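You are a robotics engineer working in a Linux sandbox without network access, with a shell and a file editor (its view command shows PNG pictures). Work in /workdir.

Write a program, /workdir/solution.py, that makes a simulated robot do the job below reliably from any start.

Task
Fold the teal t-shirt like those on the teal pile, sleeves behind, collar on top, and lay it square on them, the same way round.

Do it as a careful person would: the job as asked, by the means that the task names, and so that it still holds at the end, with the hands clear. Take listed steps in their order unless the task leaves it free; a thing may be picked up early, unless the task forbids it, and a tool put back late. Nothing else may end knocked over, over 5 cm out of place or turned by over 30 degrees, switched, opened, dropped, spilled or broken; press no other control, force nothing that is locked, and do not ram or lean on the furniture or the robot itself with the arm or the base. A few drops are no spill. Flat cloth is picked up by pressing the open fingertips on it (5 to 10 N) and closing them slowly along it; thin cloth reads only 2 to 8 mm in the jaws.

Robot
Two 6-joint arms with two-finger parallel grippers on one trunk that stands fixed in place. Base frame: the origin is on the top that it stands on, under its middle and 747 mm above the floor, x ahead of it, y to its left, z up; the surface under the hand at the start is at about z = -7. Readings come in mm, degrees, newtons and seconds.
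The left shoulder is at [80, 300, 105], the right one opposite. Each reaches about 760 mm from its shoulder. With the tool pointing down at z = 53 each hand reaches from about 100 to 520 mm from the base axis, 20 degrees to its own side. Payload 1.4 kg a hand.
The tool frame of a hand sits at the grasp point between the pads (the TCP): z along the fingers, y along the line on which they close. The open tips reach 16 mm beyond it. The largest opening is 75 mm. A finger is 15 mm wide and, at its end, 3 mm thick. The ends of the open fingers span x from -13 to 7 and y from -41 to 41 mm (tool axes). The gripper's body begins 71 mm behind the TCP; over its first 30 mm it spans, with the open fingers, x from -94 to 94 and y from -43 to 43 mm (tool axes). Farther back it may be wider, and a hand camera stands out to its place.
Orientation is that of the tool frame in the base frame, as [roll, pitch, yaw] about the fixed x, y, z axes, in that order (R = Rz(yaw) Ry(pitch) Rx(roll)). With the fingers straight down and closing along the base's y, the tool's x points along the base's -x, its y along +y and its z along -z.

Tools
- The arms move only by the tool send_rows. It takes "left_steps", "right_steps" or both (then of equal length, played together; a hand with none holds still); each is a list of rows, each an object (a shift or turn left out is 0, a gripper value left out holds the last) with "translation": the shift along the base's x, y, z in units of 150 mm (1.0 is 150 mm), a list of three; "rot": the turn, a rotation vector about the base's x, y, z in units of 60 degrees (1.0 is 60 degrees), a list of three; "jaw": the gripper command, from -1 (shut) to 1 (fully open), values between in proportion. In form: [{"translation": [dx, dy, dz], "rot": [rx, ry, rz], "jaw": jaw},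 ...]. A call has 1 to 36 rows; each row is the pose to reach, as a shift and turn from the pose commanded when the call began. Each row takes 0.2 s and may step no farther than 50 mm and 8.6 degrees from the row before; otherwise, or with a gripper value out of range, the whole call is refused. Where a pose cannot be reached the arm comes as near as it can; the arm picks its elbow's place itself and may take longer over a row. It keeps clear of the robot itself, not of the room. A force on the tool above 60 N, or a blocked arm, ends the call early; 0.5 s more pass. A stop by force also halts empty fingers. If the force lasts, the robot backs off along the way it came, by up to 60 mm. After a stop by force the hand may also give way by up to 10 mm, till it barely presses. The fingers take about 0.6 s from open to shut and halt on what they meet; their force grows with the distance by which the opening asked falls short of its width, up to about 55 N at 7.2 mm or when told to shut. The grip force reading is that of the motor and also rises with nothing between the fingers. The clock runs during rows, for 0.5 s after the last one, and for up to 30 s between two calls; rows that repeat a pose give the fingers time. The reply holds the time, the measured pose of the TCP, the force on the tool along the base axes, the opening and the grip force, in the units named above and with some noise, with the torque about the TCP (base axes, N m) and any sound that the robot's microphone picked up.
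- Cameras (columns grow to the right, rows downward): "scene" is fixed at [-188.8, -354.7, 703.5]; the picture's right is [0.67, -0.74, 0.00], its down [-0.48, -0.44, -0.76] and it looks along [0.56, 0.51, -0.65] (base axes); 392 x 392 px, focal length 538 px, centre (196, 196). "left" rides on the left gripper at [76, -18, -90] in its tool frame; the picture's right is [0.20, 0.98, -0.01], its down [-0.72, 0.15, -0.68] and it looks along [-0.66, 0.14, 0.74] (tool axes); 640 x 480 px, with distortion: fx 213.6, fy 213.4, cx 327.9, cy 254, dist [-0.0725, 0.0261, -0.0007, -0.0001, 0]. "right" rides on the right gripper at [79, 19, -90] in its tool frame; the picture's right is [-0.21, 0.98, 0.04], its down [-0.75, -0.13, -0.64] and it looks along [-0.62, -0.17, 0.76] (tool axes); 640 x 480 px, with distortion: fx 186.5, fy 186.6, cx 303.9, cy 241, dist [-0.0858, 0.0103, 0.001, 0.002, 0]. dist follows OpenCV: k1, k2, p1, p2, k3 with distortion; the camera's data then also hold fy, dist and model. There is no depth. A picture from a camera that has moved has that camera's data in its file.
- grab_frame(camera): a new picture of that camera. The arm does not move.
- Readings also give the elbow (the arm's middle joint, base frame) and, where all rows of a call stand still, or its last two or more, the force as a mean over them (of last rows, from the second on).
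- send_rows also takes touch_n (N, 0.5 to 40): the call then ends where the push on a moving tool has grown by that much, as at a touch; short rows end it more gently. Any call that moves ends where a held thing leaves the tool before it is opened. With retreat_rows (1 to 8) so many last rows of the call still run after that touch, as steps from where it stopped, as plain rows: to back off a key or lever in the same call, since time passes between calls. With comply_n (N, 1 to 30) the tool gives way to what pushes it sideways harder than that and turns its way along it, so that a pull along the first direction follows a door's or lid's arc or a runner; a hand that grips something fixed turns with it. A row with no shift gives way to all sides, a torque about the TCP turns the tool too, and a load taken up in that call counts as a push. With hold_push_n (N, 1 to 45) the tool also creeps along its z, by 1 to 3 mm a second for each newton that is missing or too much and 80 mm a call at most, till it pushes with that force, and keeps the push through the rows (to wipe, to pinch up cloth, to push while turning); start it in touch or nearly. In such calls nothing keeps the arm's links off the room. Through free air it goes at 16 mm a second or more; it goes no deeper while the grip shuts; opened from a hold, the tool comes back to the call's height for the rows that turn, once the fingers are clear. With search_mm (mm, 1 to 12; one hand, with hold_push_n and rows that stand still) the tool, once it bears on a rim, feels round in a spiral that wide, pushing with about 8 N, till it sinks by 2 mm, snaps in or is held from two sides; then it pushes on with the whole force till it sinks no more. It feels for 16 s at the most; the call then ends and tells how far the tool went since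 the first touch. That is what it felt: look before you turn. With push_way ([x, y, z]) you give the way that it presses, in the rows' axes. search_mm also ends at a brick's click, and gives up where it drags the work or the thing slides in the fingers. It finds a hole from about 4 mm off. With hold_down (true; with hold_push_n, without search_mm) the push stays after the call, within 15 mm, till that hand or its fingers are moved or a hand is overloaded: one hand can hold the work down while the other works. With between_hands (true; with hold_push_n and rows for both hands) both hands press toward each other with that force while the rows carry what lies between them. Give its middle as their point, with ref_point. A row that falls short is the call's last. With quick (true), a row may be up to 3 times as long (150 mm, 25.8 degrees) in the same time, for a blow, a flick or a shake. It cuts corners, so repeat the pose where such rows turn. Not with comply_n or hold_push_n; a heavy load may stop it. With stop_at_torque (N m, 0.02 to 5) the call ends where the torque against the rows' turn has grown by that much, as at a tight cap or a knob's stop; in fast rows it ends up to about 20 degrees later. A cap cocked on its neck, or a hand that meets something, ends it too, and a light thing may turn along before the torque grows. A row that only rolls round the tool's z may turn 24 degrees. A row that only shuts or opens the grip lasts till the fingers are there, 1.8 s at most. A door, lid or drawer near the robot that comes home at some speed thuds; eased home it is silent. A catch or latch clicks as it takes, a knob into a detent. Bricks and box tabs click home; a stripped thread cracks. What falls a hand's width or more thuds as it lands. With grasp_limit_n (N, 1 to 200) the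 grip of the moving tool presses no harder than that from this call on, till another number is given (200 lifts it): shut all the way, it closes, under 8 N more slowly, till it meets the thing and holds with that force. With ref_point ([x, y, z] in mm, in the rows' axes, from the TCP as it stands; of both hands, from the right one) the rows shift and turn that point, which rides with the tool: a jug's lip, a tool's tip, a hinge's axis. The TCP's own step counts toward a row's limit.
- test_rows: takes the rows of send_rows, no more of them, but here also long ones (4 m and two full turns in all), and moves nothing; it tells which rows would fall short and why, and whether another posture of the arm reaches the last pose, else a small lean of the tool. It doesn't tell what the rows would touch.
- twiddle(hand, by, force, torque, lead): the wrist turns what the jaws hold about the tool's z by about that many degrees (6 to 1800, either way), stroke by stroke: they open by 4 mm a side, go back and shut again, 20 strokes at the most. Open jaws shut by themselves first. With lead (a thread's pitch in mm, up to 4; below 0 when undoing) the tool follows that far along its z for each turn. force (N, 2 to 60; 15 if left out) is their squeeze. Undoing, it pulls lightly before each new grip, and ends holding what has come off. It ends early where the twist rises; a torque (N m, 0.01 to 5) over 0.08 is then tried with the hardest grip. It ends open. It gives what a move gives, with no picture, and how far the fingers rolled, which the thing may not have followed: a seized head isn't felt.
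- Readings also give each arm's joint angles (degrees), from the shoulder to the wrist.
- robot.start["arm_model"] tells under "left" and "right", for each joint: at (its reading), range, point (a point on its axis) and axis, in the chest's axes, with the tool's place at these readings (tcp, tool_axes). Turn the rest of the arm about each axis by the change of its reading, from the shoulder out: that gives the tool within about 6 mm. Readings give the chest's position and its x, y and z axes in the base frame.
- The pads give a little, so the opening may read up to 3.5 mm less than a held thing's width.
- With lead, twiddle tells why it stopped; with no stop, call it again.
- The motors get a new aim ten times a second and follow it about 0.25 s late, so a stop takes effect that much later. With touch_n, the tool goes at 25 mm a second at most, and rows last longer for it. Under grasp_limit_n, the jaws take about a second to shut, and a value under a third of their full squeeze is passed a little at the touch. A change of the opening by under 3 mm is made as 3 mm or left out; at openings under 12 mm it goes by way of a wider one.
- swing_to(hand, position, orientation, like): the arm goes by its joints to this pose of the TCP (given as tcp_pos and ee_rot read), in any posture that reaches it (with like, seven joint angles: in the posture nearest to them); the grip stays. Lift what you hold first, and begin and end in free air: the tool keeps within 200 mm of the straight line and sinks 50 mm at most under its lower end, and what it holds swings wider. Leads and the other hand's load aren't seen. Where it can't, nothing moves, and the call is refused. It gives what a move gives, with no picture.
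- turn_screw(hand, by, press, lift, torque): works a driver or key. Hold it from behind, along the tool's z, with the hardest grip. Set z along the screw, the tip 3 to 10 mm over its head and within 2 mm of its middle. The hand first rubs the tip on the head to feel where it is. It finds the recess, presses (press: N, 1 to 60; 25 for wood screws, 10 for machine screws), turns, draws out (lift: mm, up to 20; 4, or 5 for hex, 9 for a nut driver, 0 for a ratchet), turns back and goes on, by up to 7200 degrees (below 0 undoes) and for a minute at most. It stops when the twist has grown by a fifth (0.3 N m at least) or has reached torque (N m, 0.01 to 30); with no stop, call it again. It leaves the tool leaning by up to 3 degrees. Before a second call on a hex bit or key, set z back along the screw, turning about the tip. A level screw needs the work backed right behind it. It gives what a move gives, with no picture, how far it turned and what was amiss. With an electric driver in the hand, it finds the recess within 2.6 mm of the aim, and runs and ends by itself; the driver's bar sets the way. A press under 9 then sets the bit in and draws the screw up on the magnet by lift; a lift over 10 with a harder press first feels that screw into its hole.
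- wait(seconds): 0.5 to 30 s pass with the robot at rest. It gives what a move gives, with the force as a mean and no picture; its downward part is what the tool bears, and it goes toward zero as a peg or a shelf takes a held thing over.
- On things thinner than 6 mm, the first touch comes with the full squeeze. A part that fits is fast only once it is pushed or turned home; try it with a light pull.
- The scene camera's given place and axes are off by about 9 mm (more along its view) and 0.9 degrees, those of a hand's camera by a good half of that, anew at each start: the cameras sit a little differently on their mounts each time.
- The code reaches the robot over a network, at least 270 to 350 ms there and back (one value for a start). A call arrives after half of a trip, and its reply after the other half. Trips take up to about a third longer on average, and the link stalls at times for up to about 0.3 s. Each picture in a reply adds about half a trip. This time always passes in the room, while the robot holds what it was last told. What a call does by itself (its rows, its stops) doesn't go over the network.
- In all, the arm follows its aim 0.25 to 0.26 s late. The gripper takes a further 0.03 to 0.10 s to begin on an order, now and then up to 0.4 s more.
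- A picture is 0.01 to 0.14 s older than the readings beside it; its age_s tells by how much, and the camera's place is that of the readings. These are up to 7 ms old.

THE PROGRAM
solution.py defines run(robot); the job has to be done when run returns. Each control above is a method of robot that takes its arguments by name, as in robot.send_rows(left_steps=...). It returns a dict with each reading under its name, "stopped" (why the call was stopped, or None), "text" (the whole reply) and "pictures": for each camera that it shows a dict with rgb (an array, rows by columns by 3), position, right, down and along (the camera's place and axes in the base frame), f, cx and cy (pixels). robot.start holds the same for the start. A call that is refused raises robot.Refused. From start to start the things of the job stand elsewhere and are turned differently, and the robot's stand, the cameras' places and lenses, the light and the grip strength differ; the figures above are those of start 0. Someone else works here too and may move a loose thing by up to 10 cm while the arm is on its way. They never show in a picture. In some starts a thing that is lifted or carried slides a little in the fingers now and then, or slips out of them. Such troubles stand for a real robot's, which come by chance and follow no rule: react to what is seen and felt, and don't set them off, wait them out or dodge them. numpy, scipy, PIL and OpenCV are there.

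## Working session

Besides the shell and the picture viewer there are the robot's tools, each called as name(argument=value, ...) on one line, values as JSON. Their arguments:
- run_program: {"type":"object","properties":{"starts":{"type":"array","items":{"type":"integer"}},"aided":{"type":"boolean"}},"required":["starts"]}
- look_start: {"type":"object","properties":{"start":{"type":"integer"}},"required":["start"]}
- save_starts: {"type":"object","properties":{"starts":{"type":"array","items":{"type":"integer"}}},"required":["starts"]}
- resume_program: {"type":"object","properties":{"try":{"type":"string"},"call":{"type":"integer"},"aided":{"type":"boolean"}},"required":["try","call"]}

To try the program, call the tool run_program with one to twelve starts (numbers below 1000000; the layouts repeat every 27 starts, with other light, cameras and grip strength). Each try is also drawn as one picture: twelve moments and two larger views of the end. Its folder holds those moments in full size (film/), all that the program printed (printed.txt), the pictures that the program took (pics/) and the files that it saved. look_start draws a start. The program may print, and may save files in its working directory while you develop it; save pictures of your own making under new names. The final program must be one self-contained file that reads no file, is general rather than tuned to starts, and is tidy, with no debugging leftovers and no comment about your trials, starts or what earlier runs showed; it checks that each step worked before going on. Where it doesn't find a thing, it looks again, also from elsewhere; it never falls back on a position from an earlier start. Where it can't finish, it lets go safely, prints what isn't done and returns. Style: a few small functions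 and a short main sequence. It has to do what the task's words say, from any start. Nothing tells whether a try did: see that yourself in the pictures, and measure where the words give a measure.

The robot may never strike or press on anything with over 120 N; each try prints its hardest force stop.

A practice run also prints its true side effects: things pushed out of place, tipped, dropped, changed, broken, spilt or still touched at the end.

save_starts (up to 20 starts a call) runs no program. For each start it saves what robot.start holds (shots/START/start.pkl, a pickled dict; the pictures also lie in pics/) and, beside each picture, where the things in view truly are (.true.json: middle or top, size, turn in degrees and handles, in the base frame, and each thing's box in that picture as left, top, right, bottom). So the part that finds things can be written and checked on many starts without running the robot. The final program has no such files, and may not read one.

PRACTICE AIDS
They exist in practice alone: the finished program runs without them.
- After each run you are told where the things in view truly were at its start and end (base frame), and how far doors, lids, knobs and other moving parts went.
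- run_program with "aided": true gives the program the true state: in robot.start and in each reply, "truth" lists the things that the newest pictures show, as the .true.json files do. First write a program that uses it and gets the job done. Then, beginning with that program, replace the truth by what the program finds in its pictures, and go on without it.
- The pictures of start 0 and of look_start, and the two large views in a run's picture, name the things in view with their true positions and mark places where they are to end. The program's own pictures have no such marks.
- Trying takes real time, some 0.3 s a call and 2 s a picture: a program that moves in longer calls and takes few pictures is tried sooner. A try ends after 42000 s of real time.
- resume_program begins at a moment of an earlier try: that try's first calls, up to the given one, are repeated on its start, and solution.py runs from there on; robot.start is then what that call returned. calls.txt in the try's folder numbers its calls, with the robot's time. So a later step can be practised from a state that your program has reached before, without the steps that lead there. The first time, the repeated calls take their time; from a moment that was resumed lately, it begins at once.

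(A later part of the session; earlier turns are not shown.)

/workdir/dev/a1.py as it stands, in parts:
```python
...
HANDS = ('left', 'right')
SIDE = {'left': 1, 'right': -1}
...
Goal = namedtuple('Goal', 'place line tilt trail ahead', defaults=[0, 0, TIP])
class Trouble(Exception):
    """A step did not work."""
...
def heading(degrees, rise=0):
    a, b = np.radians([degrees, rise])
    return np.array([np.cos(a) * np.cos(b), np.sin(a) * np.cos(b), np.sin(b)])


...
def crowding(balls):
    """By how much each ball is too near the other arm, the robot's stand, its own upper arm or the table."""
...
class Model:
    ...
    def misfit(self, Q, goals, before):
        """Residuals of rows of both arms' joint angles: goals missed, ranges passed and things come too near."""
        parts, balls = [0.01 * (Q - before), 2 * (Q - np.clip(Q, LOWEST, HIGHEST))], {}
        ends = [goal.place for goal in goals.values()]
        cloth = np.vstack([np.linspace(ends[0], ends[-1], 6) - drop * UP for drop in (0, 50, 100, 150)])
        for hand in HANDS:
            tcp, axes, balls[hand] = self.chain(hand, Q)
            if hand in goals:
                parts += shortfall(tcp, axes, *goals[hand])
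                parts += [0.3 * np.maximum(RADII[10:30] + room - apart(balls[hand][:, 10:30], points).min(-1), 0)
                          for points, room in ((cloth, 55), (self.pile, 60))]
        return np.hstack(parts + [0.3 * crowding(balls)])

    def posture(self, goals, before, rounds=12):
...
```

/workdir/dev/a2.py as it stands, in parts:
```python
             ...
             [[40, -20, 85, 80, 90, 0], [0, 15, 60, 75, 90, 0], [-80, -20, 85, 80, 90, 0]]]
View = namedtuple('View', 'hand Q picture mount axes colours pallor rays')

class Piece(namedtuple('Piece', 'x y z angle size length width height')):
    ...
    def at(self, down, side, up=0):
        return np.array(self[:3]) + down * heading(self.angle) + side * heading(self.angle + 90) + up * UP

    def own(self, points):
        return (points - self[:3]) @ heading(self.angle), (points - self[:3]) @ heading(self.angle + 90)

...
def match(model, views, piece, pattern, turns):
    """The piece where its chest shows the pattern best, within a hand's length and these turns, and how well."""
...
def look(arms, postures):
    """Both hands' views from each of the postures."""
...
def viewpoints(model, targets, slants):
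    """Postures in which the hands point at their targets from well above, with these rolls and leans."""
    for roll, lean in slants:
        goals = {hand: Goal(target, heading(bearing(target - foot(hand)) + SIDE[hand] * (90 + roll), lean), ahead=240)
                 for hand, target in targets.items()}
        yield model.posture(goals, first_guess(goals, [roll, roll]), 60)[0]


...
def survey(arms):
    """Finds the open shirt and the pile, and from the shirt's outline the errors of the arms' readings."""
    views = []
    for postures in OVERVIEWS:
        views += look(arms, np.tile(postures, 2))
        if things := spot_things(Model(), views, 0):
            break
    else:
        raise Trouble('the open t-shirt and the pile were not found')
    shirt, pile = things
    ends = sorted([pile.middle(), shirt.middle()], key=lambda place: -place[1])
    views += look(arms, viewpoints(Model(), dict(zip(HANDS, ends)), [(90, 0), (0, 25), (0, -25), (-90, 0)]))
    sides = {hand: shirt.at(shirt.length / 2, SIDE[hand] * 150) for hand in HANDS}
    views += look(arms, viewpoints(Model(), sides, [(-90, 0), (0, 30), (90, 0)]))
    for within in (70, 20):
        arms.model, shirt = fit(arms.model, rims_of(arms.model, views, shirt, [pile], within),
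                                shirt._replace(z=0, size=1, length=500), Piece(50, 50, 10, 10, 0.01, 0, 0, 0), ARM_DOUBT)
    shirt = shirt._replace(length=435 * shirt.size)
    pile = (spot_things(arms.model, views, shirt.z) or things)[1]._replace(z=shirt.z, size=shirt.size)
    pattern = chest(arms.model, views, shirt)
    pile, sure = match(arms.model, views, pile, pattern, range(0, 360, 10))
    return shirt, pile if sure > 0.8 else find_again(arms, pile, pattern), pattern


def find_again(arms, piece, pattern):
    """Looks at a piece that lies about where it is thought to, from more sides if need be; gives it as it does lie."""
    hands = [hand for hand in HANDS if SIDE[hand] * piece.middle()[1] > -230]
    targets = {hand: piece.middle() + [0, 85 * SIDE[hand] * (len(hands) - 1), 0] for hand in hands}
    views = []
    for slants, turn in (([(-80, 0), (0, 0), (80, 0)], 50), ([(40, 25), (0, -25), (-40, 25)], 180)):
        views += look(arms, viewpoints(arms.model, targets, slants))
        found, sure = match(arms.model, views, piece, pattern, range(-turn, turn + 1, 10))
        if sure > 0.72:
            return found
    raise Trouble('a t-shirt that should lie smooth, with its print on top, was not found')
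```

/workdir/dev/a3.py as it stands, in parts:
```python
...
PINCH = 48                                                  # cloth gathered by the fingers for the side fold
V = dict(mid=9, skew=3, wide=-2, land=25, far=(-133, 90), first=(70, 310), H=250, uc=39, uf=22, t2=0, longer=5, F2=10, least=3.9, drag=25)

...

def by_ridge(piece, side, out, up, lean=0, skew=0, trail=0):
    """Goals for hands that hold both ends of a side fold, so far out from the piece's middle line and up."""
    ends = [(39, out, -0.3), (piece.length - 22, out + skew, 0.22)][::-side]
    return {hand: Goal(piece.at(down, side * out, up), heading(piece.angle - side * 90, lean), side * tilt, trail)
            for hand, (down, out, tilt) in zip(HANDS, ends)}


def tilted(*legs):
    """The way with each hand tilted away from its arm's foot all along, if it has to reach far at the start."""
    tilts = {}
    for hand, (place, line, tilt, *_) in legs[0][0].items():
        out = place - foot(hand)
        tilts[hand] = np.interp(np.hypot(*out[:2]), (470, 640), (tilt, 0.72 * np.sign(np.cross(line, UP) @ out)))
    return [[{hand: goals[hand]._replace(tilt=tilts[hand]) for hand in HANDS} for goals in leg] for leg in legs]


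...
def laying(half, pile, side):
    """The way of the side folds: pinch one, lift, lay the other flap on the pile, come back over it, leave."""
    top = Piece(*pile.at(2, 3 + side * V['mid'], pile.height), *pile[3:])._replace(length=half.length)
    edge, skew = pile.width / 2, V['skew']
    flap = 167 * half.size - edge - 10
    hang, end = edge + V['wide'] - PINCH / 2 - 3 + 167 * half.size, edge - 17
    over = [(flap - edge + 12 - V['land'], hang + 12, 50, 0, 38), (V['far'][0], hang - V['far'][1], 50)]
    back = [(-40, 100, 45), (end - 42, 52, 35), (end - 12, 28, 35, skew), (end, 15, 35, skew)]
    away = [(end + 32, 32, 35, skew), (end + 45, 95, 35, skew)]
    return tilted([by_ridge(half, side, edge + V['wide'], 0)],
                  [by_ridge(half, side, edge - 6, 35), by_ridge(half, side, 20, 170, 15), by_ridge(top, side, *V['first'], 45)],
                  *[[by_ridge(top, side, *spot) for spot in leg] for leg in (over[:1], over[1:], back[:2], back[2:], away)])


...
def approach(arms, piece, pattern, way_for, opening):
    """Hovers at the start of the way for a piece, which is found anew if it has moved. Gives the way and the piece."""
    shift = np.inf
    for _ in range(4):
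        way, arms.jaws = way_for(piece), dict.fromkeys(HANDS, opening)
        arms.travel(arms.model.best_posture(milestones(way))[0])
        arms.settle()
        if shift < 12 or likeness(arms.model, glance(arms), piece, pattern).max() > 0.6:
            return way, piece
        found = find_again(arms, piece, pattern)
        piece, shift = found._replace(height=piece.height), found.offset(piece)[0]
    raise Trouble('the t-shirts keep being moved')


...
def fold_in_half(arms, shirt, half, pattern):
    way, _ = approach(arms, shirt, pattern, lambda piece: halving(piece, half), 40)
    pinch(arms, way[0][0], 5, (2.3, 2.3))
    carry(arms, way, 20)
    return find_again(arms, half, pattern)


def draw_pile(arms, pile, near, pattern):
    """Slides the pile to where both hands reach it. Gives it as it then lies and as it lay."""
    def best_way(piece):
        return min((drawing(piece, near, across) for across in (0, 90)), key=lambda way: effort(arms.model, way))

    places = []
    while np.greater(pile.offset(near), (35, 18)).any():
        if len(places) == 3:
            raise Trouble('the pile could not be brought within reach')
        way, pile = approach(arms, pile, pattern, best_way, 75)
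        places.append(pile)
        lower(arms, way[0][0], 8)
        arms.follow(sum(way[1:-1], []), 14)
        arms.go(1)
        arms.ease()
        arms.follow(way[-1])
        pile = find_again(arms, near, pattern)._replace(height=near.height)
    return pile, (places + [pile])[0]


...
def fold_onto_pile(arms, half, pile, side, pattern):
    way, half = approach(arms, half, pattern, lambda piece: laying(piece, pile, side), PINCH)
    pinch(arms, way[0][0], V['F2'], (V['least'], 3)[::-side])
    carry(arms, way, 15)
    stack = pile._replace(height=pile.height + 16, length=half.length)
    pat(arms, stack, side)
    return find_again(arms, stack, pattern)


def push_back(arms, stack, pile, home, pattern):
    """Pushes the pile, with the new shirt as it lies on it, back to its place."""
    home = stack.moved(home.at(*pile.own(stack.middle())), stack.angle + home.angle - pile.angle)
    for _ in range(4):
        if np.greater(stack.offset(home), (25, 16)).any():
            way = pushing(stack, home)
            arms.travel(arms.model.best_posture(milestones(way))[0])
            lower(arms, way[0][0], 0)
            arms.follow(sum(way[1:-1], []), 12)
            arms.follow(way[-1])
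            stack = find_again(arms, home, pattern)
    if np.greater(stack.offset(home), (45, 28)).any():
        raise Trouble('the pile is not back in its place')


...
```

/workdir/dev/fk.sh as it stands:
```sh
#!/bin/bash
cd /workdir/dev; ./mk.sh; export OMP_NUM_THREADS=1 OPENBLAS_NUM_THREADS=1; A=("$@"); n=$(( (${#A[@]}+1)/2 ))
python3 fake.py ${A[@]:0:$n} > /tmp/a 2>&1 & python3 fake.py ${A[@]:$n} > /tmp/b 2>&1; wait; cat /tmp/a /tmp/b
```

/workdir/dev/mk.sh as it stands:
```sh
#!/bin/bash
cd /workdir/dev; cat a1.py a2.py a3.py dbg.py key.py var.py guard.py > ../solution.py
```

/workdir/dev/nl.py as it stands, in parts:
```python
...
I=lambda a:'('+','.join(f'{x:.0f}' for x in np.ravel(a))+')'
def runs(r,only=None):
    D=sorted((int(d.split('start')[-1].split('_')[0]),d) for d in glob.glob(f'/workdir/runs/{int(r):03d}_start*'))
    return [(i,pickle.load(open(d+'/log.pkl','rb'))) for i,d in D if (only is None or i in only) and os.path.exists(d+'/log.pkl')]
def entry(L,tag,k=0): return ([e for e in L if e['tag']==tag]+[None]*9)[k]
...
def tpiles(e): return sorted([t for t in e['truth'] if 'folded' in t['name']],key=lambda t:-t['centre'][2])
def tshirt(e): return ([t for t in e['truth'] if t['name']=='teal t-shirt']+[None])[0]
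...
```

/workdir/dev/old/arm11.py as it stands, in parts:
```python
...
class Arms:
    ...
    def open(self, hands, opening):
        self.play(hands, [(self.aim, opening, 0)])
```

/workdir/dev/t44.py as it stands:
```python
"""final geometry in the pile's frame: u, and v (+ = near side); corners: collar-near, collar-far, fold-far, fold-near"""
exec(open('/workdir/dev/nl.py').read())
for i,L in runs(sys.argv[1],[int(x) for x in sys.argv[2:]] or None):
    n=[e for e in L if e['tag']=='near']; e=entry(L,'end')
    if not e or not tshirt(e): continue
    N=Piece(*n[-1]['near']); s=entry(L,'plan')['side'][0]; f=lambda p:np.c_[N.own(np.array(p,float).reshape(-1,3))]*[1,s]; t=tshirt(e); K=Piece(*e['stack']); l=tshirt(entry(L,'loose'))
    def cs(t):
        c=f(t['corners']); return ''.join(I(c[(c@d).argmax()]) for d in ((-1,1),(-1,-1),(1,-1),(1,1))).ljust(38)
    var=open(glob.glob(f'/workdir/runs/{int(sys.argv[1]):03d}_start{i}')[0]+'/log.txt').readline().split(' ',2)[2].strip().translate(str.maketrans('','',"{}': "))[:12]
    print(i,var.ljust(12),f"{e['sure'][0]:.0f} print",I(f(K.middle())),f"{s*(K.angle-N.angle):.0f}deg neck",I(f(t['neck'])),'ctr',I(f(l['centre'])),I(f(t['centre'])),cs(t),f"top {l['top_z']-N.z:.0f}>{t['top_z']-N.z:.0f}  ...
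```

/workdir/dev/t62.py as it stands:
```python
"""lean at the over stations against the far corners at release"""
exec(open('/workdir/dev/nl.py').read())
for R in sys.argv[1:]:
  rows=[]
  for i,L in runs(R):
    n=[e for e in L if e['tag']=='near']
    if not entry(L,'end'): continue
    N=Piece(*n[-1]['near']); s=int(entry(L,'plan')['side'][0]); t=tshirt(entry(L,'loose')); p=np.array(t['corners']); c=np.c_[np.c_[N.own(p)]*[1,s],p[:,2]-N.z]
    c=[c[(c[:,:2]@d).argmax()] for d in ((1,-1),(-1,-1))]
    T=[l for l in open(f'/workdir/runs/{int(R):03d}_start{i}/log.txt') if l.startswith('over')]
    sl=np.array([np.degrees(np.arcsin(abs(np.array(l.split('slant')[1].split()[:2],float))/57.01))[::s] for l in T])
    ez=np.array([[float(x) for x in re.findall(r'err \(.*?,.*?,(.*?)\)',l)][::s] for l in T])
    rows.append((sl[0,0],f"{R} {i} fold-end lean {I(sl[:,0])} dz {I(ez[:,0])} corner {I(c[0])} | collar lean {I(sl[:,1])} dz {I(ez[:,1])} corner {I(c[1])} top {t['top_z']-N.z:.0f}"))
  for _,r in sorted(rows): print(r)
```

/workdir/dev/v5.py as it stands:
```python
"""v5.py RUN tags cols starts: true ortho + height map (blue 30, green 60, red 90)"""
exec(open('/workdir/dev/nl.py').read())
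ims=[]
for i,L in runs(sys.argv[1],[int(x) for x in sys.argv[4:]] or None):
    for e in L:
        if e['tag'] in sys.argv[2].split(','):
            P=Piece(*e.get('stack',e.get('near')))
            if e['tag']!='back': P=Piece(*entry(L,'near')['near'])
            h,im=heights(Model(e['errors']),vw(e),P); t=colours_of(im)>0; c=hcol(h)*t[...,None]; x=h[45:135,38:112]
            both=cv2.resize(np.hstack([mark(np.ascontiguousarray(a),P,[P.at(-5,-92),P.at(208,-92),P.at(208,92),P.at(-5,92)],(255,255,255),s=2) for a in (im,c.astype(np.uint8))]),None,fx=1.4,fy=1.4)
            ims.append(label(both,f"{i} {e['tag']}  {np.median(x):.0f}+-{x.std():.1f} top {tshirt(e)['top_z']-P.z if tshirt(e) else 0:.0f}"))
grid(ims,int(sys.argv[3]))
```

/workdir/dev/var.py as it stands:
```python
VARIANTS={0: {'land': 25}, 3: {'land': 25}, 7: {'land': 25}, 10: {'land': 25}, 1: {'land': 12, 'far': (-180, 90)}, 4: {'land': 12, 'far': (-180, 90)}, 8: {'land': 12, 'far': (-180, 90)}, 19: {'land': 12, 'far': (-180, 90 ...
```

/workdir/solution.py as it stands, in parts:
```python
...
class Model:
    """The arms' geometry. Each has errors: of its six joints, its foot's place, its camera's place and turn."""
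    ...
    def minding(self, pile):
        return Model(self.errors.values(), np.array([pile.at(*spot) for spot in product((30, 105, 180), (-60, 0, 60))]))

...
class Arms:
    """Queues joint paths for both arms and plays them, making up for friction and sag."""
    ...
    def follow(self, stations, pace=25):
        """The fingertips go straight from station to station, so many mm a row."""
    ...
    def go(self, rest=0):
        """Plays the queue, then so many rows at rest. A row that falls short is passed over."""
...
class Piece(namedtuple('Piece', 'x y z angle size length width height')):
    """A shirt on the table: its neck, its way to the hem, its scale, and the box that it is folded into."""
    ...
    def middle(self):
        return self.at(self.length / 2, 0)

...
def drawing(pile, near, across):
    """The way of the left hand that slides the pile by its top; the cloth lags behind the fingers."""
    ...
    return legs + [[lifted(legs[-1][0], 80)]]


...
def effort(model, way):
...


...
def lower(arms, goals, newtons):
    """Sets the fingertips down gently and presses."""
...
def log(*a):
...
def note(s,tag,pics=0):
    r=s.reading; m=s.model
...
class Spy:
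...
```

```bash
cd /workdir/dev; export OMP_NUM_THREADS=1; python3 t44.py 25; python3 t62.py 25; python3 t60.py 25 | cut -c1-62; cut -c1-170 ../runs/025_start1621/log.txt; python3 v5.py 25 end 3
```

```text
1620 land25       96 print (121,1) 5deg neck (14,-1) ctr (130,-3) (131,-8) (8,80)(38,-108)(244,-97)(216,94)       top 66>51 z 37 open 0.31 pile (105,7) hems (67,-7)(16,22)(100,-52)(125,7)
1622 land12,far(- 98 print (117,3) 2deg neck (8,2) ctr (118,-12) (119,-18) (3,86)(14,-119)(228,-124)(214,94)      top 68>52 z 32 open 0.34 pile (103,6) hems (28,-86)(7,20)(97,-55)(94,-74)
1623 land25       98 print (117,9) 4deg neck (1,8) ctr (116,4) (117,-1) (10,98)(25,-85)(219,-88)(211,87)       top 83>60 z 40 open 0.29 pile (102,8) hems (54,10)(29,28)(86,-54)(104,15)
1624 land12,far(- 98 print (113,9) 1deg neck (11,10) ctr (119,3) (120,0) (21,98)(35,-104)(213,-78)(216,97)      top 81>61 z 36 open 0.29 pile (108,10) hems (33,-34)(18,22)(99,-52)(87,14)
1626 land12,far(- 98 print (109,7) 0deg neck (-0,-2) ctr (109,-13) (111,-17) (4,81)(6,-106)(195,-115)(200,89)       top 76>56 z 35 open 0.3 pile (103,-3) hems (18,-49)(4,13)(96,-66)(72,-10)
1627 land25       95 print (118,4) 5deg neck (7,2) ctr (122,-1) (123,-5) (0,82)(26,-95)(226,-100)(213,92)       top 64>52 z 37 open 0.3 pile (101,7) hems (53,-3)(24,16)(95,-57)(139,10)
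1628 land12,far(- 98 print (110,9) 3deg neck (-0,4) ctr (113,-6) (114,-10) (-2,81)(22,-115)(216,-101)(207,83)     top 69>50 z 35 open 0.3 pile (101,-1) hems (36,-13)(-1,13)(87,-64)(86,6)
1629 land12,far(- 97 print (117,-1) 4deg neck (12,-7) ctr (127,-8) (128,-13) (1,72)(20,-86)(227,-104)(205,94)       top 67>56 z 38 open 0.29 pile (108,10) hems (56,-13)(24,7)(104,-64)(143,-3)
1630 land25       97 print (112,3) 2deg neck (5,11) ctr (119,7) (120,3) (5,92)(25,-96)(214,-93)(214,101)       top 74>55 z 39 open 0.3 pile (108,17) hems (34,-12)(11,23)(99,-48)(105,26)
1633 land12,far(- 95 print (108,10) -0deg neck (-1,7) ctr (108,-4) (110,-9) (11,91)(-0,-97)(206,-95)(209,89)       top 70>55 z 34 open 0.3 pile (101,2) hems (18,-39)(23,17)(100,-57)(88,-8)
1639 land12,far(- 96 print (110,-3) -2deg neck (4,3) ctr (114,-7) (116,-8) (1,85)(13,-97)(219,-97)(215,75)        top 74>56 z 38 open 0.3 pile (104,-7) hems (4,27)(37,-17)(105,29)(74,-51)
25 1629 fold-end lean (42,41) dz (-5,7) corner (229,-98,38) | collar lean (58,60) dz (-21,16) corner (22,-81,40) top 67
25 1626 fold-end lean (42,42) dz (-9,7) corner (201,-102,58) | collar lean (59,62) dz (-1,3) corner (5,-100,30) top 76
25 1620 fold-end lean (42,40) dz (-2,5) corner (245,-89,43) | collar lean (58,59) dz (-11,6) corner (37,-102,49) top 66
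25 1623 fold-end lean (43,40) dz (2,-1) corner (220,-79,56) | collar lean (59,59) dz (0,2) corner (16,-68,39) top 83
25 1622 fold-end lean (43,40) dz (-2,3) corner (227,-119,14) | collar lean (58,60) dz (-2,-3) corner (16,-113,6) top 68
25 1628 fold-end lean (46,41) dz (1,3) corner (215,-97,47) | collar lean (61,61) dz (6,-3) corner (20,-107,51) top 69
25 1627 fold-end lean (47,40) dz (2,2) corner (227,-96,35) | collar lean (62,60) dz (-2,1) corner (25,-90,48) top 64
25 1633 fold-end lean (53,42) dz (-2,4) corner (205,-91,62) | collar lean (69,61) dz (-1,-8) corner (-0,-93,33) top 70
25 1639 fold-end lean (55,61) dz (-9,10) corner (217,-94,62) | collar lean (40,43) dz (-4,1) corner (11,-95,52) top 74
25 1630 fold-end lean (74,73) dz (-6,1) corner (212,-88,60) | collar lean (51,41) dz (4,5) corner (24,-91,41) top 74
25 1624 fold-end lean (77,78) dz (-6,1) corner (208,-71,70) | collar lean (53,47) dz (2,3) corner (33,-99,39) top 81
1620 stack (-10,240,-120,98) (250,218) fill 0.85 5deg pile (-4
1622 stack (-16,228,-132,98) (244,230) fill 0.89 2deg pile (-4
1623 stack (-12,226,-112,96) (238,208) fill 0.82 0deg pile (-4
1624 stack (-8,220,-110,100) (228,210) fill 0.91 0deg pile (-1
1626 stack (-16,218,-120,98) (234,218) fill 0.89 -1deg pile (-
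1627 stack (-4,232,-110,98) (236,208) fill 0.89 1deg pile (-14
1628 stack (-16,224,-114,98) (240,212) fill 0.88 2deg pile (-4
1629 stack (-12,232,-114,100) (244,214) fill 0.86 0deg pile (-
1630 stack (-18,228,-116,102) (246,218) fill 0.87 -1deg pile (
1633 stack (-20,218,-120,100) (238,220) fill 0.83 0deg pile (-
1639 stack (-10,228,-114,98) (238,212) fill 0.88 -2deg pile (-
variant 1 {'land': 12, 'far': (-180, 90)}
plan 335 shirt (100,-37,1,3,1,438,600,2) pile (288,424,1,-10,1,212,184,37) near (402,76,1,80,1,212,184,37) half (279,-201,1,28,1,217,600,10) side (1) sure (98)
hover 367 like (82)
shut 480 95.8 | l (305,116,4) err (-2,-1,0) Fz 10.0 gap 4.0 | r (322,-165,4) err (-1,-0,-1) Fz 7.4 gap 3.7 | slant -0.1 -0.3 roll (-48,104)
up 750 104.0 | l (177,-86,250) err (6,1,-3) Fz -7.7 gap 3.7 | r (318,-349,250) err (-2,1,-2) Fz -4.3 gap 3.7 | slant -39.0 46.2 roll (7,24)
down 962 111.5 | l (385,20,10) err (-6,-5,4) Fz 0.6 gap 3.7 | r (521,-237,9) err (-6,2,8) Fz -1.1 gap 3.4 | slant -1.0 3.4 roll (-20,68)
half 1063 half (287,-205,1,28,1,217,600,10) sure (99)
hover 1070 like (97)
```

View /workdir/dev/m.png

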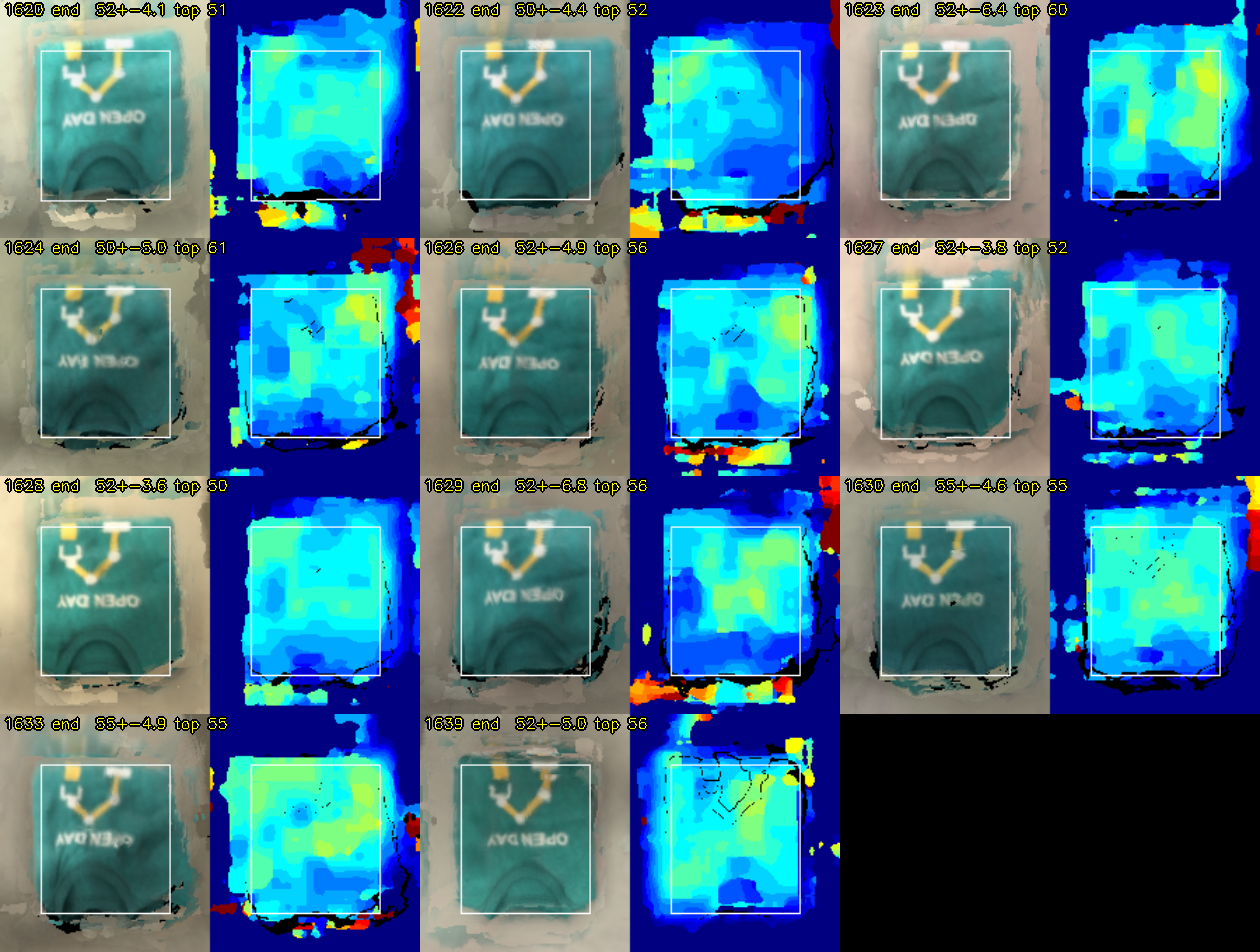

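```bash
cd /workdir/dev; export OMP_NUM_THREADS=1; tail -32 ../runs/025_start1621/calls.txt | cut -c1-150; ls ../runs/025_start1621/film
```

```text
47 125.2 s grab_frame
48 125.7 s grab_frame
49 129.6 s send_rows
50 129.9 s grab_frame
51 130.5 s grab_frame
52 134.9 s send_rows
53 135.2 s grab_frame
54 135.7 s grab_frame
55 137.7 s send_rows
56 139.3 s send_rows
57 146.0 s send_rows
58 152.9 s send_rows
59 155.8 s send_rows
60 156.1 s grab_frame
61 156.6 s grab_frame
62 160.5 s send_rows
63 160.8 s grab_frame
64 161.4 s grab_frame
65 165.2 s send_rows
66 165.6 s grab_frame
67 166.1 s grab_frame
68 169.6 s send_rows
69 169.9 s grab_frame
70 170.5 s grab_frame
71 173.2 s send_rows
72 173.5 s grab_frame
73 174.2 s grab_frame
74 178.0 s send_rows
75 178.3 s grab_frame
76 178.9 s grab_frame
77 189.0 s send_rows
78 193.3 s send_rows
00_0s.png
01_11s.png
02_22s.png
03_36s.png
04_51s.png
05_96s.png
06_105s.png
07_120s.png
08_138s.png
09_156s.png
10_174s.png
11_194s.png
```

View /workdir/runs/025_start1621/film.png

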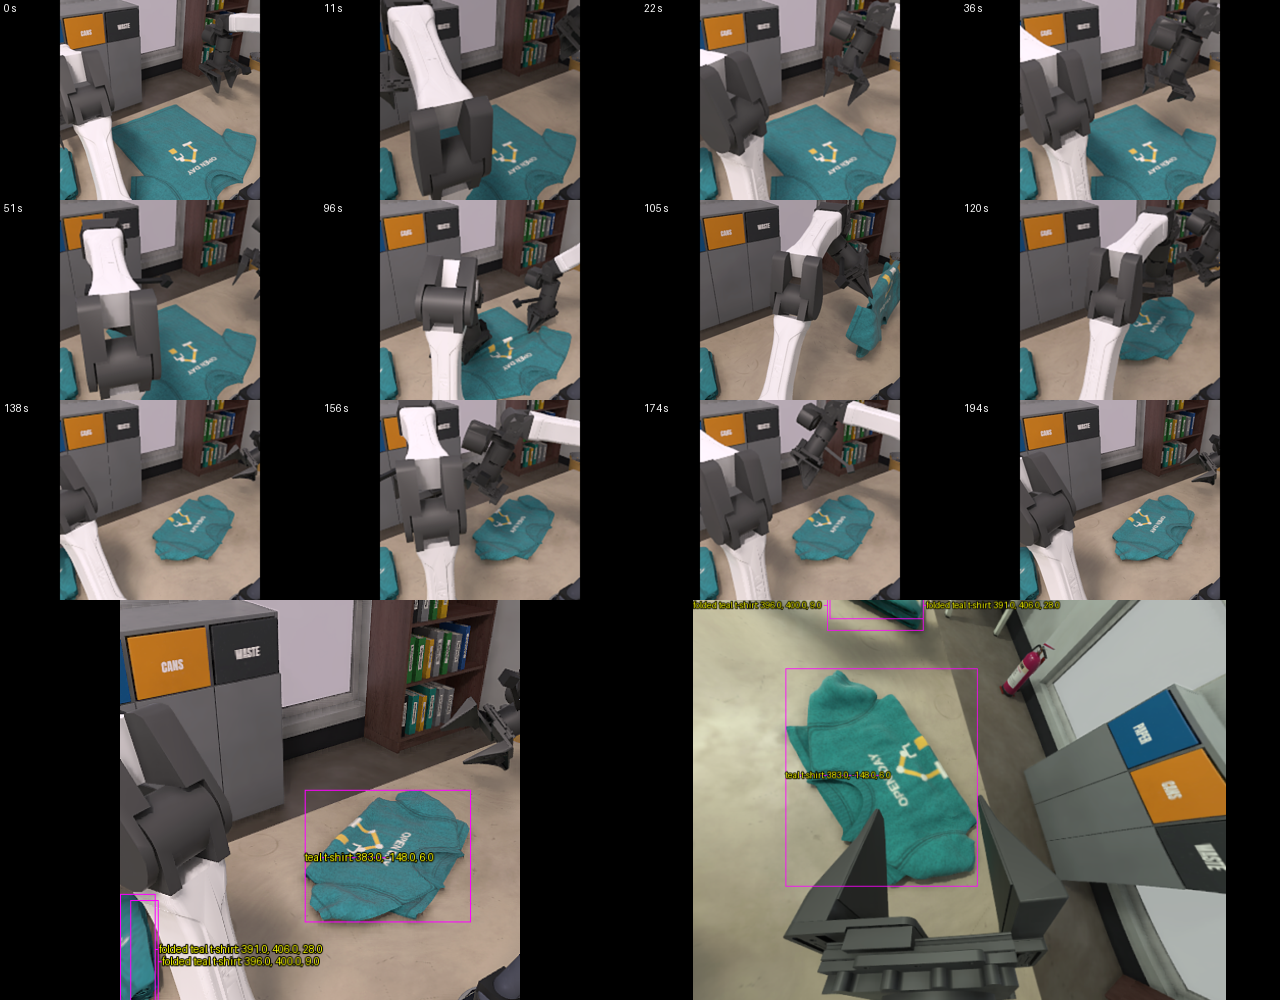

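```bash
cd /workdir/dev; export OMP_NUM_THREADS=1; cat > mkres.py <<'E'
"""mkres.py RUN START body.py: solution.py for resume_program, with the logged model and pieces"""
exec(open('/workdir/dev/nl.py').read())
(i,L),=runs(sys.argv[1],[int(sys.argv[2])]); p=entry(L,'plan')
K={k:[float(x) for x in p[k]] for k in ('shirt','pile','near','half')}
for tag,k in (('half','half'),('near','near'),('end','stack')):
    if entry(L,tag): K[k+'2']=[float(x) for x in entry(L,tag)[k]]
s=''.join(open(f'/workdir/dev/{f}.py').read() for f in ('a1','a2','a3','dbg'))
s+=f"\nK={{k:Piece(*v) for k,v in {K}.items()}}; ERR[0]=np.array({p['errors'].tolist()})\n"+open(sys.argv[3]).read()
s+="""
def run(robot):
    import traceback
    try: arms=Arms(Spy(robot)); arms.model=Model(ERR[0]); body(arms)
    except Exception: log(traceback.format_exc()); print('crash')
"""
open('/workdir/solution.py','w').write(s)
E
cat > b1.py <<'E'
def body(arms):
    pile,near=K['pile'],K['near']; arms.model=arms.model.minding(pile)
    way=min((drawing(pile, near, across) for across in (0, 90)), key=lambda way: effort(arms.model, way))
    lower(arms, way[0][0], 8); arms.go(2); note(arms,'press',1); log(arms.reading['left_contact_force'],[(t['centre'],t['top_z']) for t in LOG[-1]['truth']])
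    for leg in way[1:3]:
        arms.follow(leg,14); arms.go(1); note(arms,'drag',1); log(arms.reading['left_contact_force'],[(t['centre'],t['top_z']) for t in LOG[-1]['truth']])
E
python3 mkres.py 25 1621 b1.py; python3 - <<'E'
exec(open('/workdir/dev/nl.py').read())
for R in (23,24,25):
  for i,L in runs(R):
    p=entry(L,'plan'); N=[e for e in L if e['tag']=='near']
    if N and N[0]['views']: print(R,i,'h',I([p['pile'][7],p['pile'][2]+p['pile'][7]-tpiles(p)[0]['top_z']]),'lag',*[I(np.r_[(Piece(*n['near']).middle()-Piece(*p['near']).middle())[:2],n['near'][3]-p['near'][3]]) for n in N],'sunk',I([tpiles(p)[0]['centre'][2]-tpiles(N[0])[0]['centre'][2]]),end=' || ' if i%2 else '\n')
E
```

```text
23 1085 h (37,-5) lag (-13,5,-8) sunk (2) || 23 1091 h (35,-4) lag (-12,-3,-6) sunk (1) || 23 1092 h (38,3) lag (-10,1,-10) sunk (1)
23 1094 h (37,-1) lag (-1,-5,0) sunk (2)
23 1095 h (34,-7) lag (-0,-4,1) sunk (2) || 23 1097 h (38,-0) lag (-11,-0,-5) sunk (1) || 23 1098 h (37,-4) lag (-7,-8,-0) sunk (2)
23 1100 h (35,-3) lag (-5,-4,7) sunk (2)
23 1101 h (34,-2) lag (-3,-4,0) sunk (1) || 23 1102 h (33,-5) lag (2,-4,6) sunk (2)
23 1104 h (37,-0) lag (-3,-5,0) sunk (2)
24 1085 h (37,-5) lag (-11,6,-11) sunk (2) || 24 1091 h (36,-3) lag (-10,-7,-10) sunk (1) || 24 1092 h (38,3) lag (-10,2,-10) sunk (1)
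24 1094 h (37,-1) lag (-5,5,-6) sunk (2)
24 1095 h (34,-7) lag (0,-6,0) sunk (2) || 24 1097 h (38,-1) lag (-11,-3,-4) sunk (1) || 24 1098 h (36,-4) lag (-5,-5,-0) sunk (2)
24 1100 h (35,-4) lag (-6,-5,6) sunk (2)
24 1101 h (34,-2) lag (-5,-4,-0) sunk (1) || 24 1102 h (36,-2) lag (-3,-4,5) sunk (2)
24 1104 h (36,-0) lag (-2,-4,0) sunk (2)
25 1620 h (36,-5) lag (-7,-2,-1) sunk (1)
25 1622 h (38,-4) lag (0,-5,-1) sunk (1)
25 1623 h (37,-4) lag (-2,-6,1) sunk (2) || 25 1624 h (35,-4) lag (-7,-4,4) sunk (1)
25 1626 h (36,-4) lag (-1,-1,2) sunk (2)
25 1627 h (35,-6) lag (-1,-6,-1) sunk (1) || 25 1628 h (37,-1) lag (-5,-0,-0) sunk (2)
25 1629 h (34,-7) lag (1,-4,0) sunk (2) || 25 1630 h (35,-5) lag (-14,-6,7) sunk (2)
25 1633 h (39,3) lag (-10,4,-8) sunk (1) || 25 1639 h (36,-5) lag (-4,-8,5) sunk (1) || 
```

resume_program(try="025_start1621", call=52, aided=true)

```text
start 1621: the program ran to its end; ended at 147 s after 8 calls; force stops 0; side effects: od pile was pushed out of place; od pile is still touched; picture: runs/026_start1621/film.png
truly, at the start (base frame, mm): teal t-shirt middle [304.0, -23.0, 1.0], its own corners (two of the hem, then the upper outer ends) [[544.0, -177.0, 1.0], [527.0, 156.0, 1.0], [177.0, 223.0, 1.0], [203.0, -280.0, 1.0]], the middle of its top edge [102.0, -33.0, 1.0], 100% lying open; folded teal t-shirt middle [391.0, 409.0, 29.0]; folded teal t-shirt middle [396.0, 403.0, 9.0]
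truly, at the end (base frame, mm): teal t-shirt middle [383.0, -148.0, 6.0], its own corners (two of the hem, then the upper outer ends) [[364.0, -319.0, 2.0], [215.0, -63.0, 0.0], [289.0, 43.0, 0.0], [474.0, -302.0, 0.0]], the middle of its top edge [284.0, -199.0, 6.0], 55% lying open; folded teal t-shirt middle [399.0, 300.0, 27.0]; folded teal t-shirt middle [406.0, 301.0, 8.0]
```

```bash
cd /workdir/dev; cut -c1-110 ../runs/026_start1621/log.txt; grep -A12 "^52 " ../runs/025_start1624/calls.txt
```

```text
press 317 141.4 | l (393,406,40) err (-1,0,-7) Fz 3.8 gap 75.0 | r (376,-268,211) err (0,0,-0) Fz -1.3 gap 75.
[-0.5, 1.3, 3.8] [([383.0, -148.0, 6.0], 28.0), ([391.0, 409.0, 28.0], 39.0), ([396.0, 403.0, 9.0], 19.0)]
drag 327 144.1 | l (400,345,37) err (0,4,-9) Fz 2.5 gap 75.0 | r (376,-268,211) err (0,0,-0) Fz -1.8 gap 75.0 
[3.7, 1.3, 2.5] [([383.0, -148.0, 6.0], 28.0), ([395.0, 359.0, 28.0], 42.0), ([402.0, 356.0, 8.0], 20.0)]
drag 338 146.7 | l (407,284,37) err (-1,7,-11) Fz 2.5 gap 75.0 | r (376,-268,211) err (0,0,-0) Fz -2.3 gap 75.
[7.3, 2.1, 2.5] [([383.0, -148.0, 6.0], 28.0), ([399.0, 300.0, 27.0], 42.0), ([406.0, 301.0, 8.0], 21.0)]
52 127.4 s grab_frame
53 131.9 s send_rows
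54 132.2 s grab_frame
55 132.6 s grab_frame
56 134.4 s send_rows
57 136.0 s send_rows
58 142.6 s send_rows
59 148.9 s send_rows
60 152.0 s send_rows
61 152.3 s grab_frame
62 152.8 s grab_frame
63 156.8 s send_rows
64 157.0 s grab_frame
```

```bash
cd /workdir/dev; export OMP_NUM_THREADS=1; cat > t64.py <<'E'
"""what goes with the far side's lengthwise shift and the angle"""
exec(open('/workdir/dev/nl.py').read())
rows=[];names=None
for R in sys.argv[1:]:
  for i,L in runs(R):
    n=[e for e in L if e['tag']=='near']
    if not entry(L,'end'): continue
    N=Piece(*n[-1]['near']); s=int(entry(L,'plan')['side'][0]); t=tshirt(entry(L,'end')); f=lambda p:np.c_[N.own(np.array(p,float).reshape(-1,3))]*[1,s]; c=f(t['corners']); K=Piece(*entry(L,'end')['stack'])
    c=np.array([c[(c@d).argmax()] for d in ((-1,1),(-1,-1),(1,-1),(1,1))]); d={}
    d['faru']=c[1:3,0].mean()-c[[0,3],0].mean(); d['angle']=s*(K.angle-N.angle); d['printu']=f(K.middle())[0,0]; d['ctru']=f(t['centre'])[0,0]-f(tpiles(entry(L,'end'))[-1]['centre'])[0,0]
    T=[l for l in open(f'/workdir/runs/{int(R):03d}_start{i}/log.txt') if l.split()[0] in ('shut','hang','over','low','laid')][-6:]
    for nm,l in zip(('shut','hang','o0','o1','low','laid'),T):
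        e=np.array([x.split(',') for x in re.findall(r'err \((.*?)\)',l)],float)[::s]; d[nm+'_dz']=e[0,2]-e[1,2]; d[nm+'_dv']=s*(e[0]-e[1])@heading(N.angle+90); d[nm+'_u']=e.mean(0)@heading(N.angle); d[nm+'_du']=(e[0]-e[1])@heading(N.angle)
    h=tshirt(entry(L,'hang')); d['hangctr']=f(h['centre'])[0,0]; p=np.array(h['own_corners'][2:]); d['hangtip']=f(p[p[:,2].argmin()])[0,0]
    H=Piece(*entry(L,'half')['half']); th=tshirt(entry(L,'half')); u,v=H.own(np.array(th['own_corners'])); d['hem']=u[:2].mean(); d['hemskew']=s*(u[:2]*np.sign(v[:2])).sum(); d['halfctr']=H.own(np.array(th['centre']))[0]; d['halfneck']=H.own(np.array(th['neck']))[0]
    rows.append(list(d.values())); names=list(d)
X=np.array(rows); C=np.corrcoef(X.T); print(len(X))
for k,n in enumerate(names):
    if k<4 or abs(C[k,:4]).max()>.3: print(n.ljust(9),f'{X[:,k].mean():.1f}+-{X[:,k].std():.1f}'.ljust(12),np.round(100*C[k,:4]).astype(int))
E
python3 t64.py 22 23 24 25
```

```text
47
faru      8.1+-10.0    [100  67  48  43]
angle     2.6+-3.0     [ 67 100  82  73]
printu    113.9+-5.2   [ 48  82 100  88]
ctru      7.2+-6.4     [ 43  73  88 100]
shut_dv   -3.5+-3.9    [34 51 31 37]
hang_dz   -8.5+-6.2    [-11 -36 -37 -46]
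hang_dv   1.2+-4.5     [ 8 34 21 14]
low_dz    6.9+-10.2    [20 30 36 29]
hangctr   113.8+-6.9   [18 36 52 58]
hangtip   86.6+-19.2   [38 46 39 38]
```

```bash
cd /workdir/dev; export OMP_NUM_THREADS=1; for f in a1 a2 a3; do cp $f.py old/${f}_025.py; done; python3 - <<'E'
s=open('a1.py').read()
s=s.replace("""        return np.hstack(parts + [0.3 * crowding(balls)])
""","""        return np.hstack(parts + [np.interp(crowding(balls), (0, 17, 200), (0, 5, 200))])
""")
open('a1.py','w').write(s)
s=open('a2.py').read()
old=s[s.index("def find_again"):]
s=s.replace(old,'''def find_again(arms, pattern, *guesses):
    """Looks for a piece where it is thought to lie, from more sides if need be; gives it as it does lie."""
    views = []
    for (slants, turn), piece in product(CLOSE_LOOKS, guesses):
        hands = [hand for hand in HANDS if SIDE[hand] * piece.middle()[1] > -230]
        targets = {hand: piece.middle() + [0, 85 * SIDE[hand] * (len(hands) - 1), 0] for hand in hands}
        views += look(arms, viewpoints(arms.model, targets, slants))
        found, sure = match(arms.model, views, piece, pattern, range(-turn, turn + 1, 10))
        if sure > 0.72:
            return found
    raise Trouble('a t-shirt that should lie smooth, with its print on top, was not found')
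''')
s=s.replace("find_again(arms, pile, pattern)","find_again(arms, pattern, pile)")
s=s.replace("View = namedtuple","CLOSE_LOOKS = [([(-80, 0), (0, 0), (80, 0)], 50), ([(40, 25), (0, -25), (-40, 25)], 180)]     # slants, turns tried\nView = namedtuple")
open('a2.py','w').write(s)
s=open('a3.py').read()
s=s.replace("find_again(arms, piece, pattern)","find_again(arms, pattern, piece)").replace("find_again(arms, half, pattern)","find_again(arms, pattern, half)").replace("find_again(arms, near, pattern)","find_again(arms, pattern, near, pile)").replace("find_again(arms, stack, pattern)","find_again(arms, pattern, stack)").replace("find_again(arms, home, pattern)","find_again(arms, pattern, home, stack)")
s=s.replace("""        lower(arms, way[0][0], 8)
""","""        lower(arms, way[0][0], 7 + 3 * len(places))
        arms.go(2)
""")
old=s[s.index("def by_ridge"):s.index("def tilted")]
s=s.replace(old,'''def by_ridge(piece, side, out, up, lean=0, trail=0):
    """Goals for hands that hold both ends of a side fold, so far out from the piece's middle line and up."""
    ends = [(39, 1.02 * up, -0.3), (piece.length - 22, up, 0.22)][::-side]
    return {hand: Goal(piece.at(down, side * out, up), heading(piece.angle - side * 90, lean), side * tilt, trail)
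            for hand, (down, up, tilt) in zip(HANDS, ends)}


''')
s=s.replace("edge, skew = pile.width / 2, V['skew']","edge = pile.width / 2").replace(", skew)",")").replace("pile.at(2, 3 +","pile.at(0, 3 +").replace("skew=3, ","").replace("longer=5","longer=3")
open('a3.py','w').write(s)
D=dict(land=8,far=(-125,90)); E=dict(land=2,far=(-165,90)); F=dict(land=15,far=(-130,90),mid=11)
open('var.py','w').write('VARIANTS='+repr({**dict.fromkeys((1,11,25,14),D),**dict.fromkeys((23,12,5,17),E),**dict.fromkeys((26,16,15,18),F)})+'\n')
E
grep -n "find_again\|skew" a2.py a3.py; python3 t63.py 24 "dict(land=8,far=(-165,90))" | cut -c1-170;  (timeout 500 ./fk.sh 1 11 16 26 2>&1 | cut -c1-200 | tail)
```

```text
a2.py:270:    return shirt, pile if sure > 0.8 else find_again(arms, pattern, pile), pattern
a2.py:273:def find_again(arms, pattern, *guesses):
a3.py:145:        found = find_again(arms, pattern, piece)
a3.py:191:    return find_again(arms, pattern, half)
a3.py:211:        pile = find_again(arms, pattern, near, pile)._replace(height=near.height)
a3.py:236:    return find_again(arms, pattern, stack)
a3.py:249:            stack = find_again(arms, pattern, home, stack)
dict(land=8,far=(-165,90))
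crash
1 line 893, in g|  File "<string>", line 701, in plan|  File "<string>", line 627, in laying|TypeError: by_ridge() takes from 4 to 6 positional arguments but 7 were given||
crash
11 line 893, in g|  File "<string>", line 701, in plan|  File "<string>", line 627, in laying|TypeError: by_ridge() takes from 4 to 6 positional arguments but 7 were given||
crash
16 line 893, in g|  File "<string>", line 701, in plan|  File "<string>", line 627, in laying|TypeError: by_ridge() takes from 4 to 6 positional arguments but 7 were given||
crash
26 line 893, in g|  File "<string>", line 701, in plan|  File "<string>", line 627, in laying|TypeError: by_ridge() takes from 4 to 6 positional arguments but 7 were given||Traceback (most recent call last):
  File "/workdir/dev/t63.py", line 11, in <module>
    H,N=Piece(*H),Piece(*N); M=Model(E).minding(N); way=laying(H,N,side); A=Arms.__new__(Arms); A.model=M; A.aim,c=M.best_posture(milestones(way)); A.slack=np.zeros(12); A.push=dict(left=0,right=0); A.jaws=A.push; A.queue=[]; s=f'{i} cost {c:.0f}'; jump=0
                                                        ~~~~~~^^^^^^^^^^
  File "<string>", line 627, in laying
TypeError: by_ridge() takes from 4 to 6 positional arguments but 7 were given
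```

```bash
cd /workdir/dev; export OMP_NUM_THREADS=1; sed -i 's/hang + 12, 50, 0, 38)/hang + 12, 50, 38)/' a3.py; python3 t63.py 24 "dict(land=8,far=(-165,90))" | cut -c1-170;  (timeout 500 ./fk.sh 1 11 16 26 2>&1 | cut -c1-200 | tail)
```

```text
dict(land=8,far=(-165,90))
1085 cost 107 | lean (71,46) tw (-0,7,0,-0) gap 28 | lean (60,43) tw (0,0,0,-0) gap 37 | lean (71,52) tw (0,1,1,-1) gap 38 jump 10
1091 cost 297 | lean (75,76) tw (1,3,1,-11) gap 22 | lean (86,63) tw (1,1,1,-5) gap 9 | lean (83,50) tw (1,2,0,-3) gap 27 jump 16
1092 cost 314 | lean (88,74) tw (1,2,0,-16) gap 22 | lean (89,61) tw (1,2,1,-7) gap 32 | lean (88,45) tw (1,2,0,-2) gap 28 jump 14
1094 cost 93 | lean (80,68) tw (-0,-1,0,-15) gap 25 | lean (86,64) tw (0,1,0,-2) gap 30 | lean (77,46) tw (0,1,0,-1) gap 29 jump 22
1095 cost 262 | lean (78,61) tw (1,1,0,-3) gap 20 | lean (81,47) tw (0,0,0,-1) gap 14 | lean (86,40) tw (1,1,0,-2) gap 26 jump 13
1096 cost 218 | lean (60,59) tw (0,-0,0,-5) gap 54 | lean (50,45) tw (0,-0,-0,-15) gap 74 | lean (50,50) tw (0,-0,0,0) gap 51 jump 8
1097 cost 74 | lean (54,77) tw (-0,-0,-0,-4) gap 27 | lean (47,65) tw (-0,0,-0,-0) gap 35 | lean (40,62) tw (-0,0,-0,-0) gap 36 jump 10
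1098 cost 80 | lean (71,73) tw (-1,4,-0,-4) gap 27 | lean (43,60) tw (-0,0,-0,-0) gap 30 | lean (39,61) tw (-0,0,-0,-0) gap 31 jump 19
1100 cost 66 | lean (90,65) tw (0,2,0,-2) gap 26 | lean (78,54) tw (0,1,0,-1) gap 30 | lean (82,53) tw (0,2,0,-1) gap 28 jump 9
1101 cost 130 | lean (46,76) tw (-0,-0,-0,-2) gap 29 | lean (42,59) tw (-0,0,-0,-0) gap 35 | lean (39,61) tw (-0,0,-0,-0) gap 32 jump 7
1102 cost 87 | lean (46,69) tw (-0,1,-0,-0) gap 27 | lean (41,58) tw (-0,0,-0,-0) gap 32 | lean (39,61) tw (-0,0,-0,-0) gap 36 jump 7
1104 cost 94 | lean (46,75) tw (-0,-0,-0,-1) gap 29 | lean (42,59) tw (-0,0,-0,-0) gap 34 | lean (39,61) tw (-0,0,-0,-0) gap 33 jump 10
1 sim 264 cpu 42 (399,407,-11) (395,180,80) (360,-135,42) 1 (0,41,13) (30,8,1,2,9,8) 141s:PILE-6l4 142s:PILE-35l4 147s:PILE-23l4
11 sim 259 cpu 50 (426,245,8) (420,180,80) (375,-135,42) 1 (0,36,28) (25,7,1,2,9,8) 139s:PILE-5l4 141s:22floor0.4 141s:PILE-30l4 146s:PILE-22l4
16 sim 200 cpu 12 (258,46,56) (258,46,56) (450,-240,56) 1 (29,22,50) (10,57,36,1,1,49) 57s:35floor0.5 102s:52floor0.4
26 sim 267 cpu 13 (411,438,64) (420,180,80) (345,-135,28) 1 (0,46,2) (10,7,1,2,9,8) 140s:PILE-13l4 145s:PILE-8l4 155s:24arms
```

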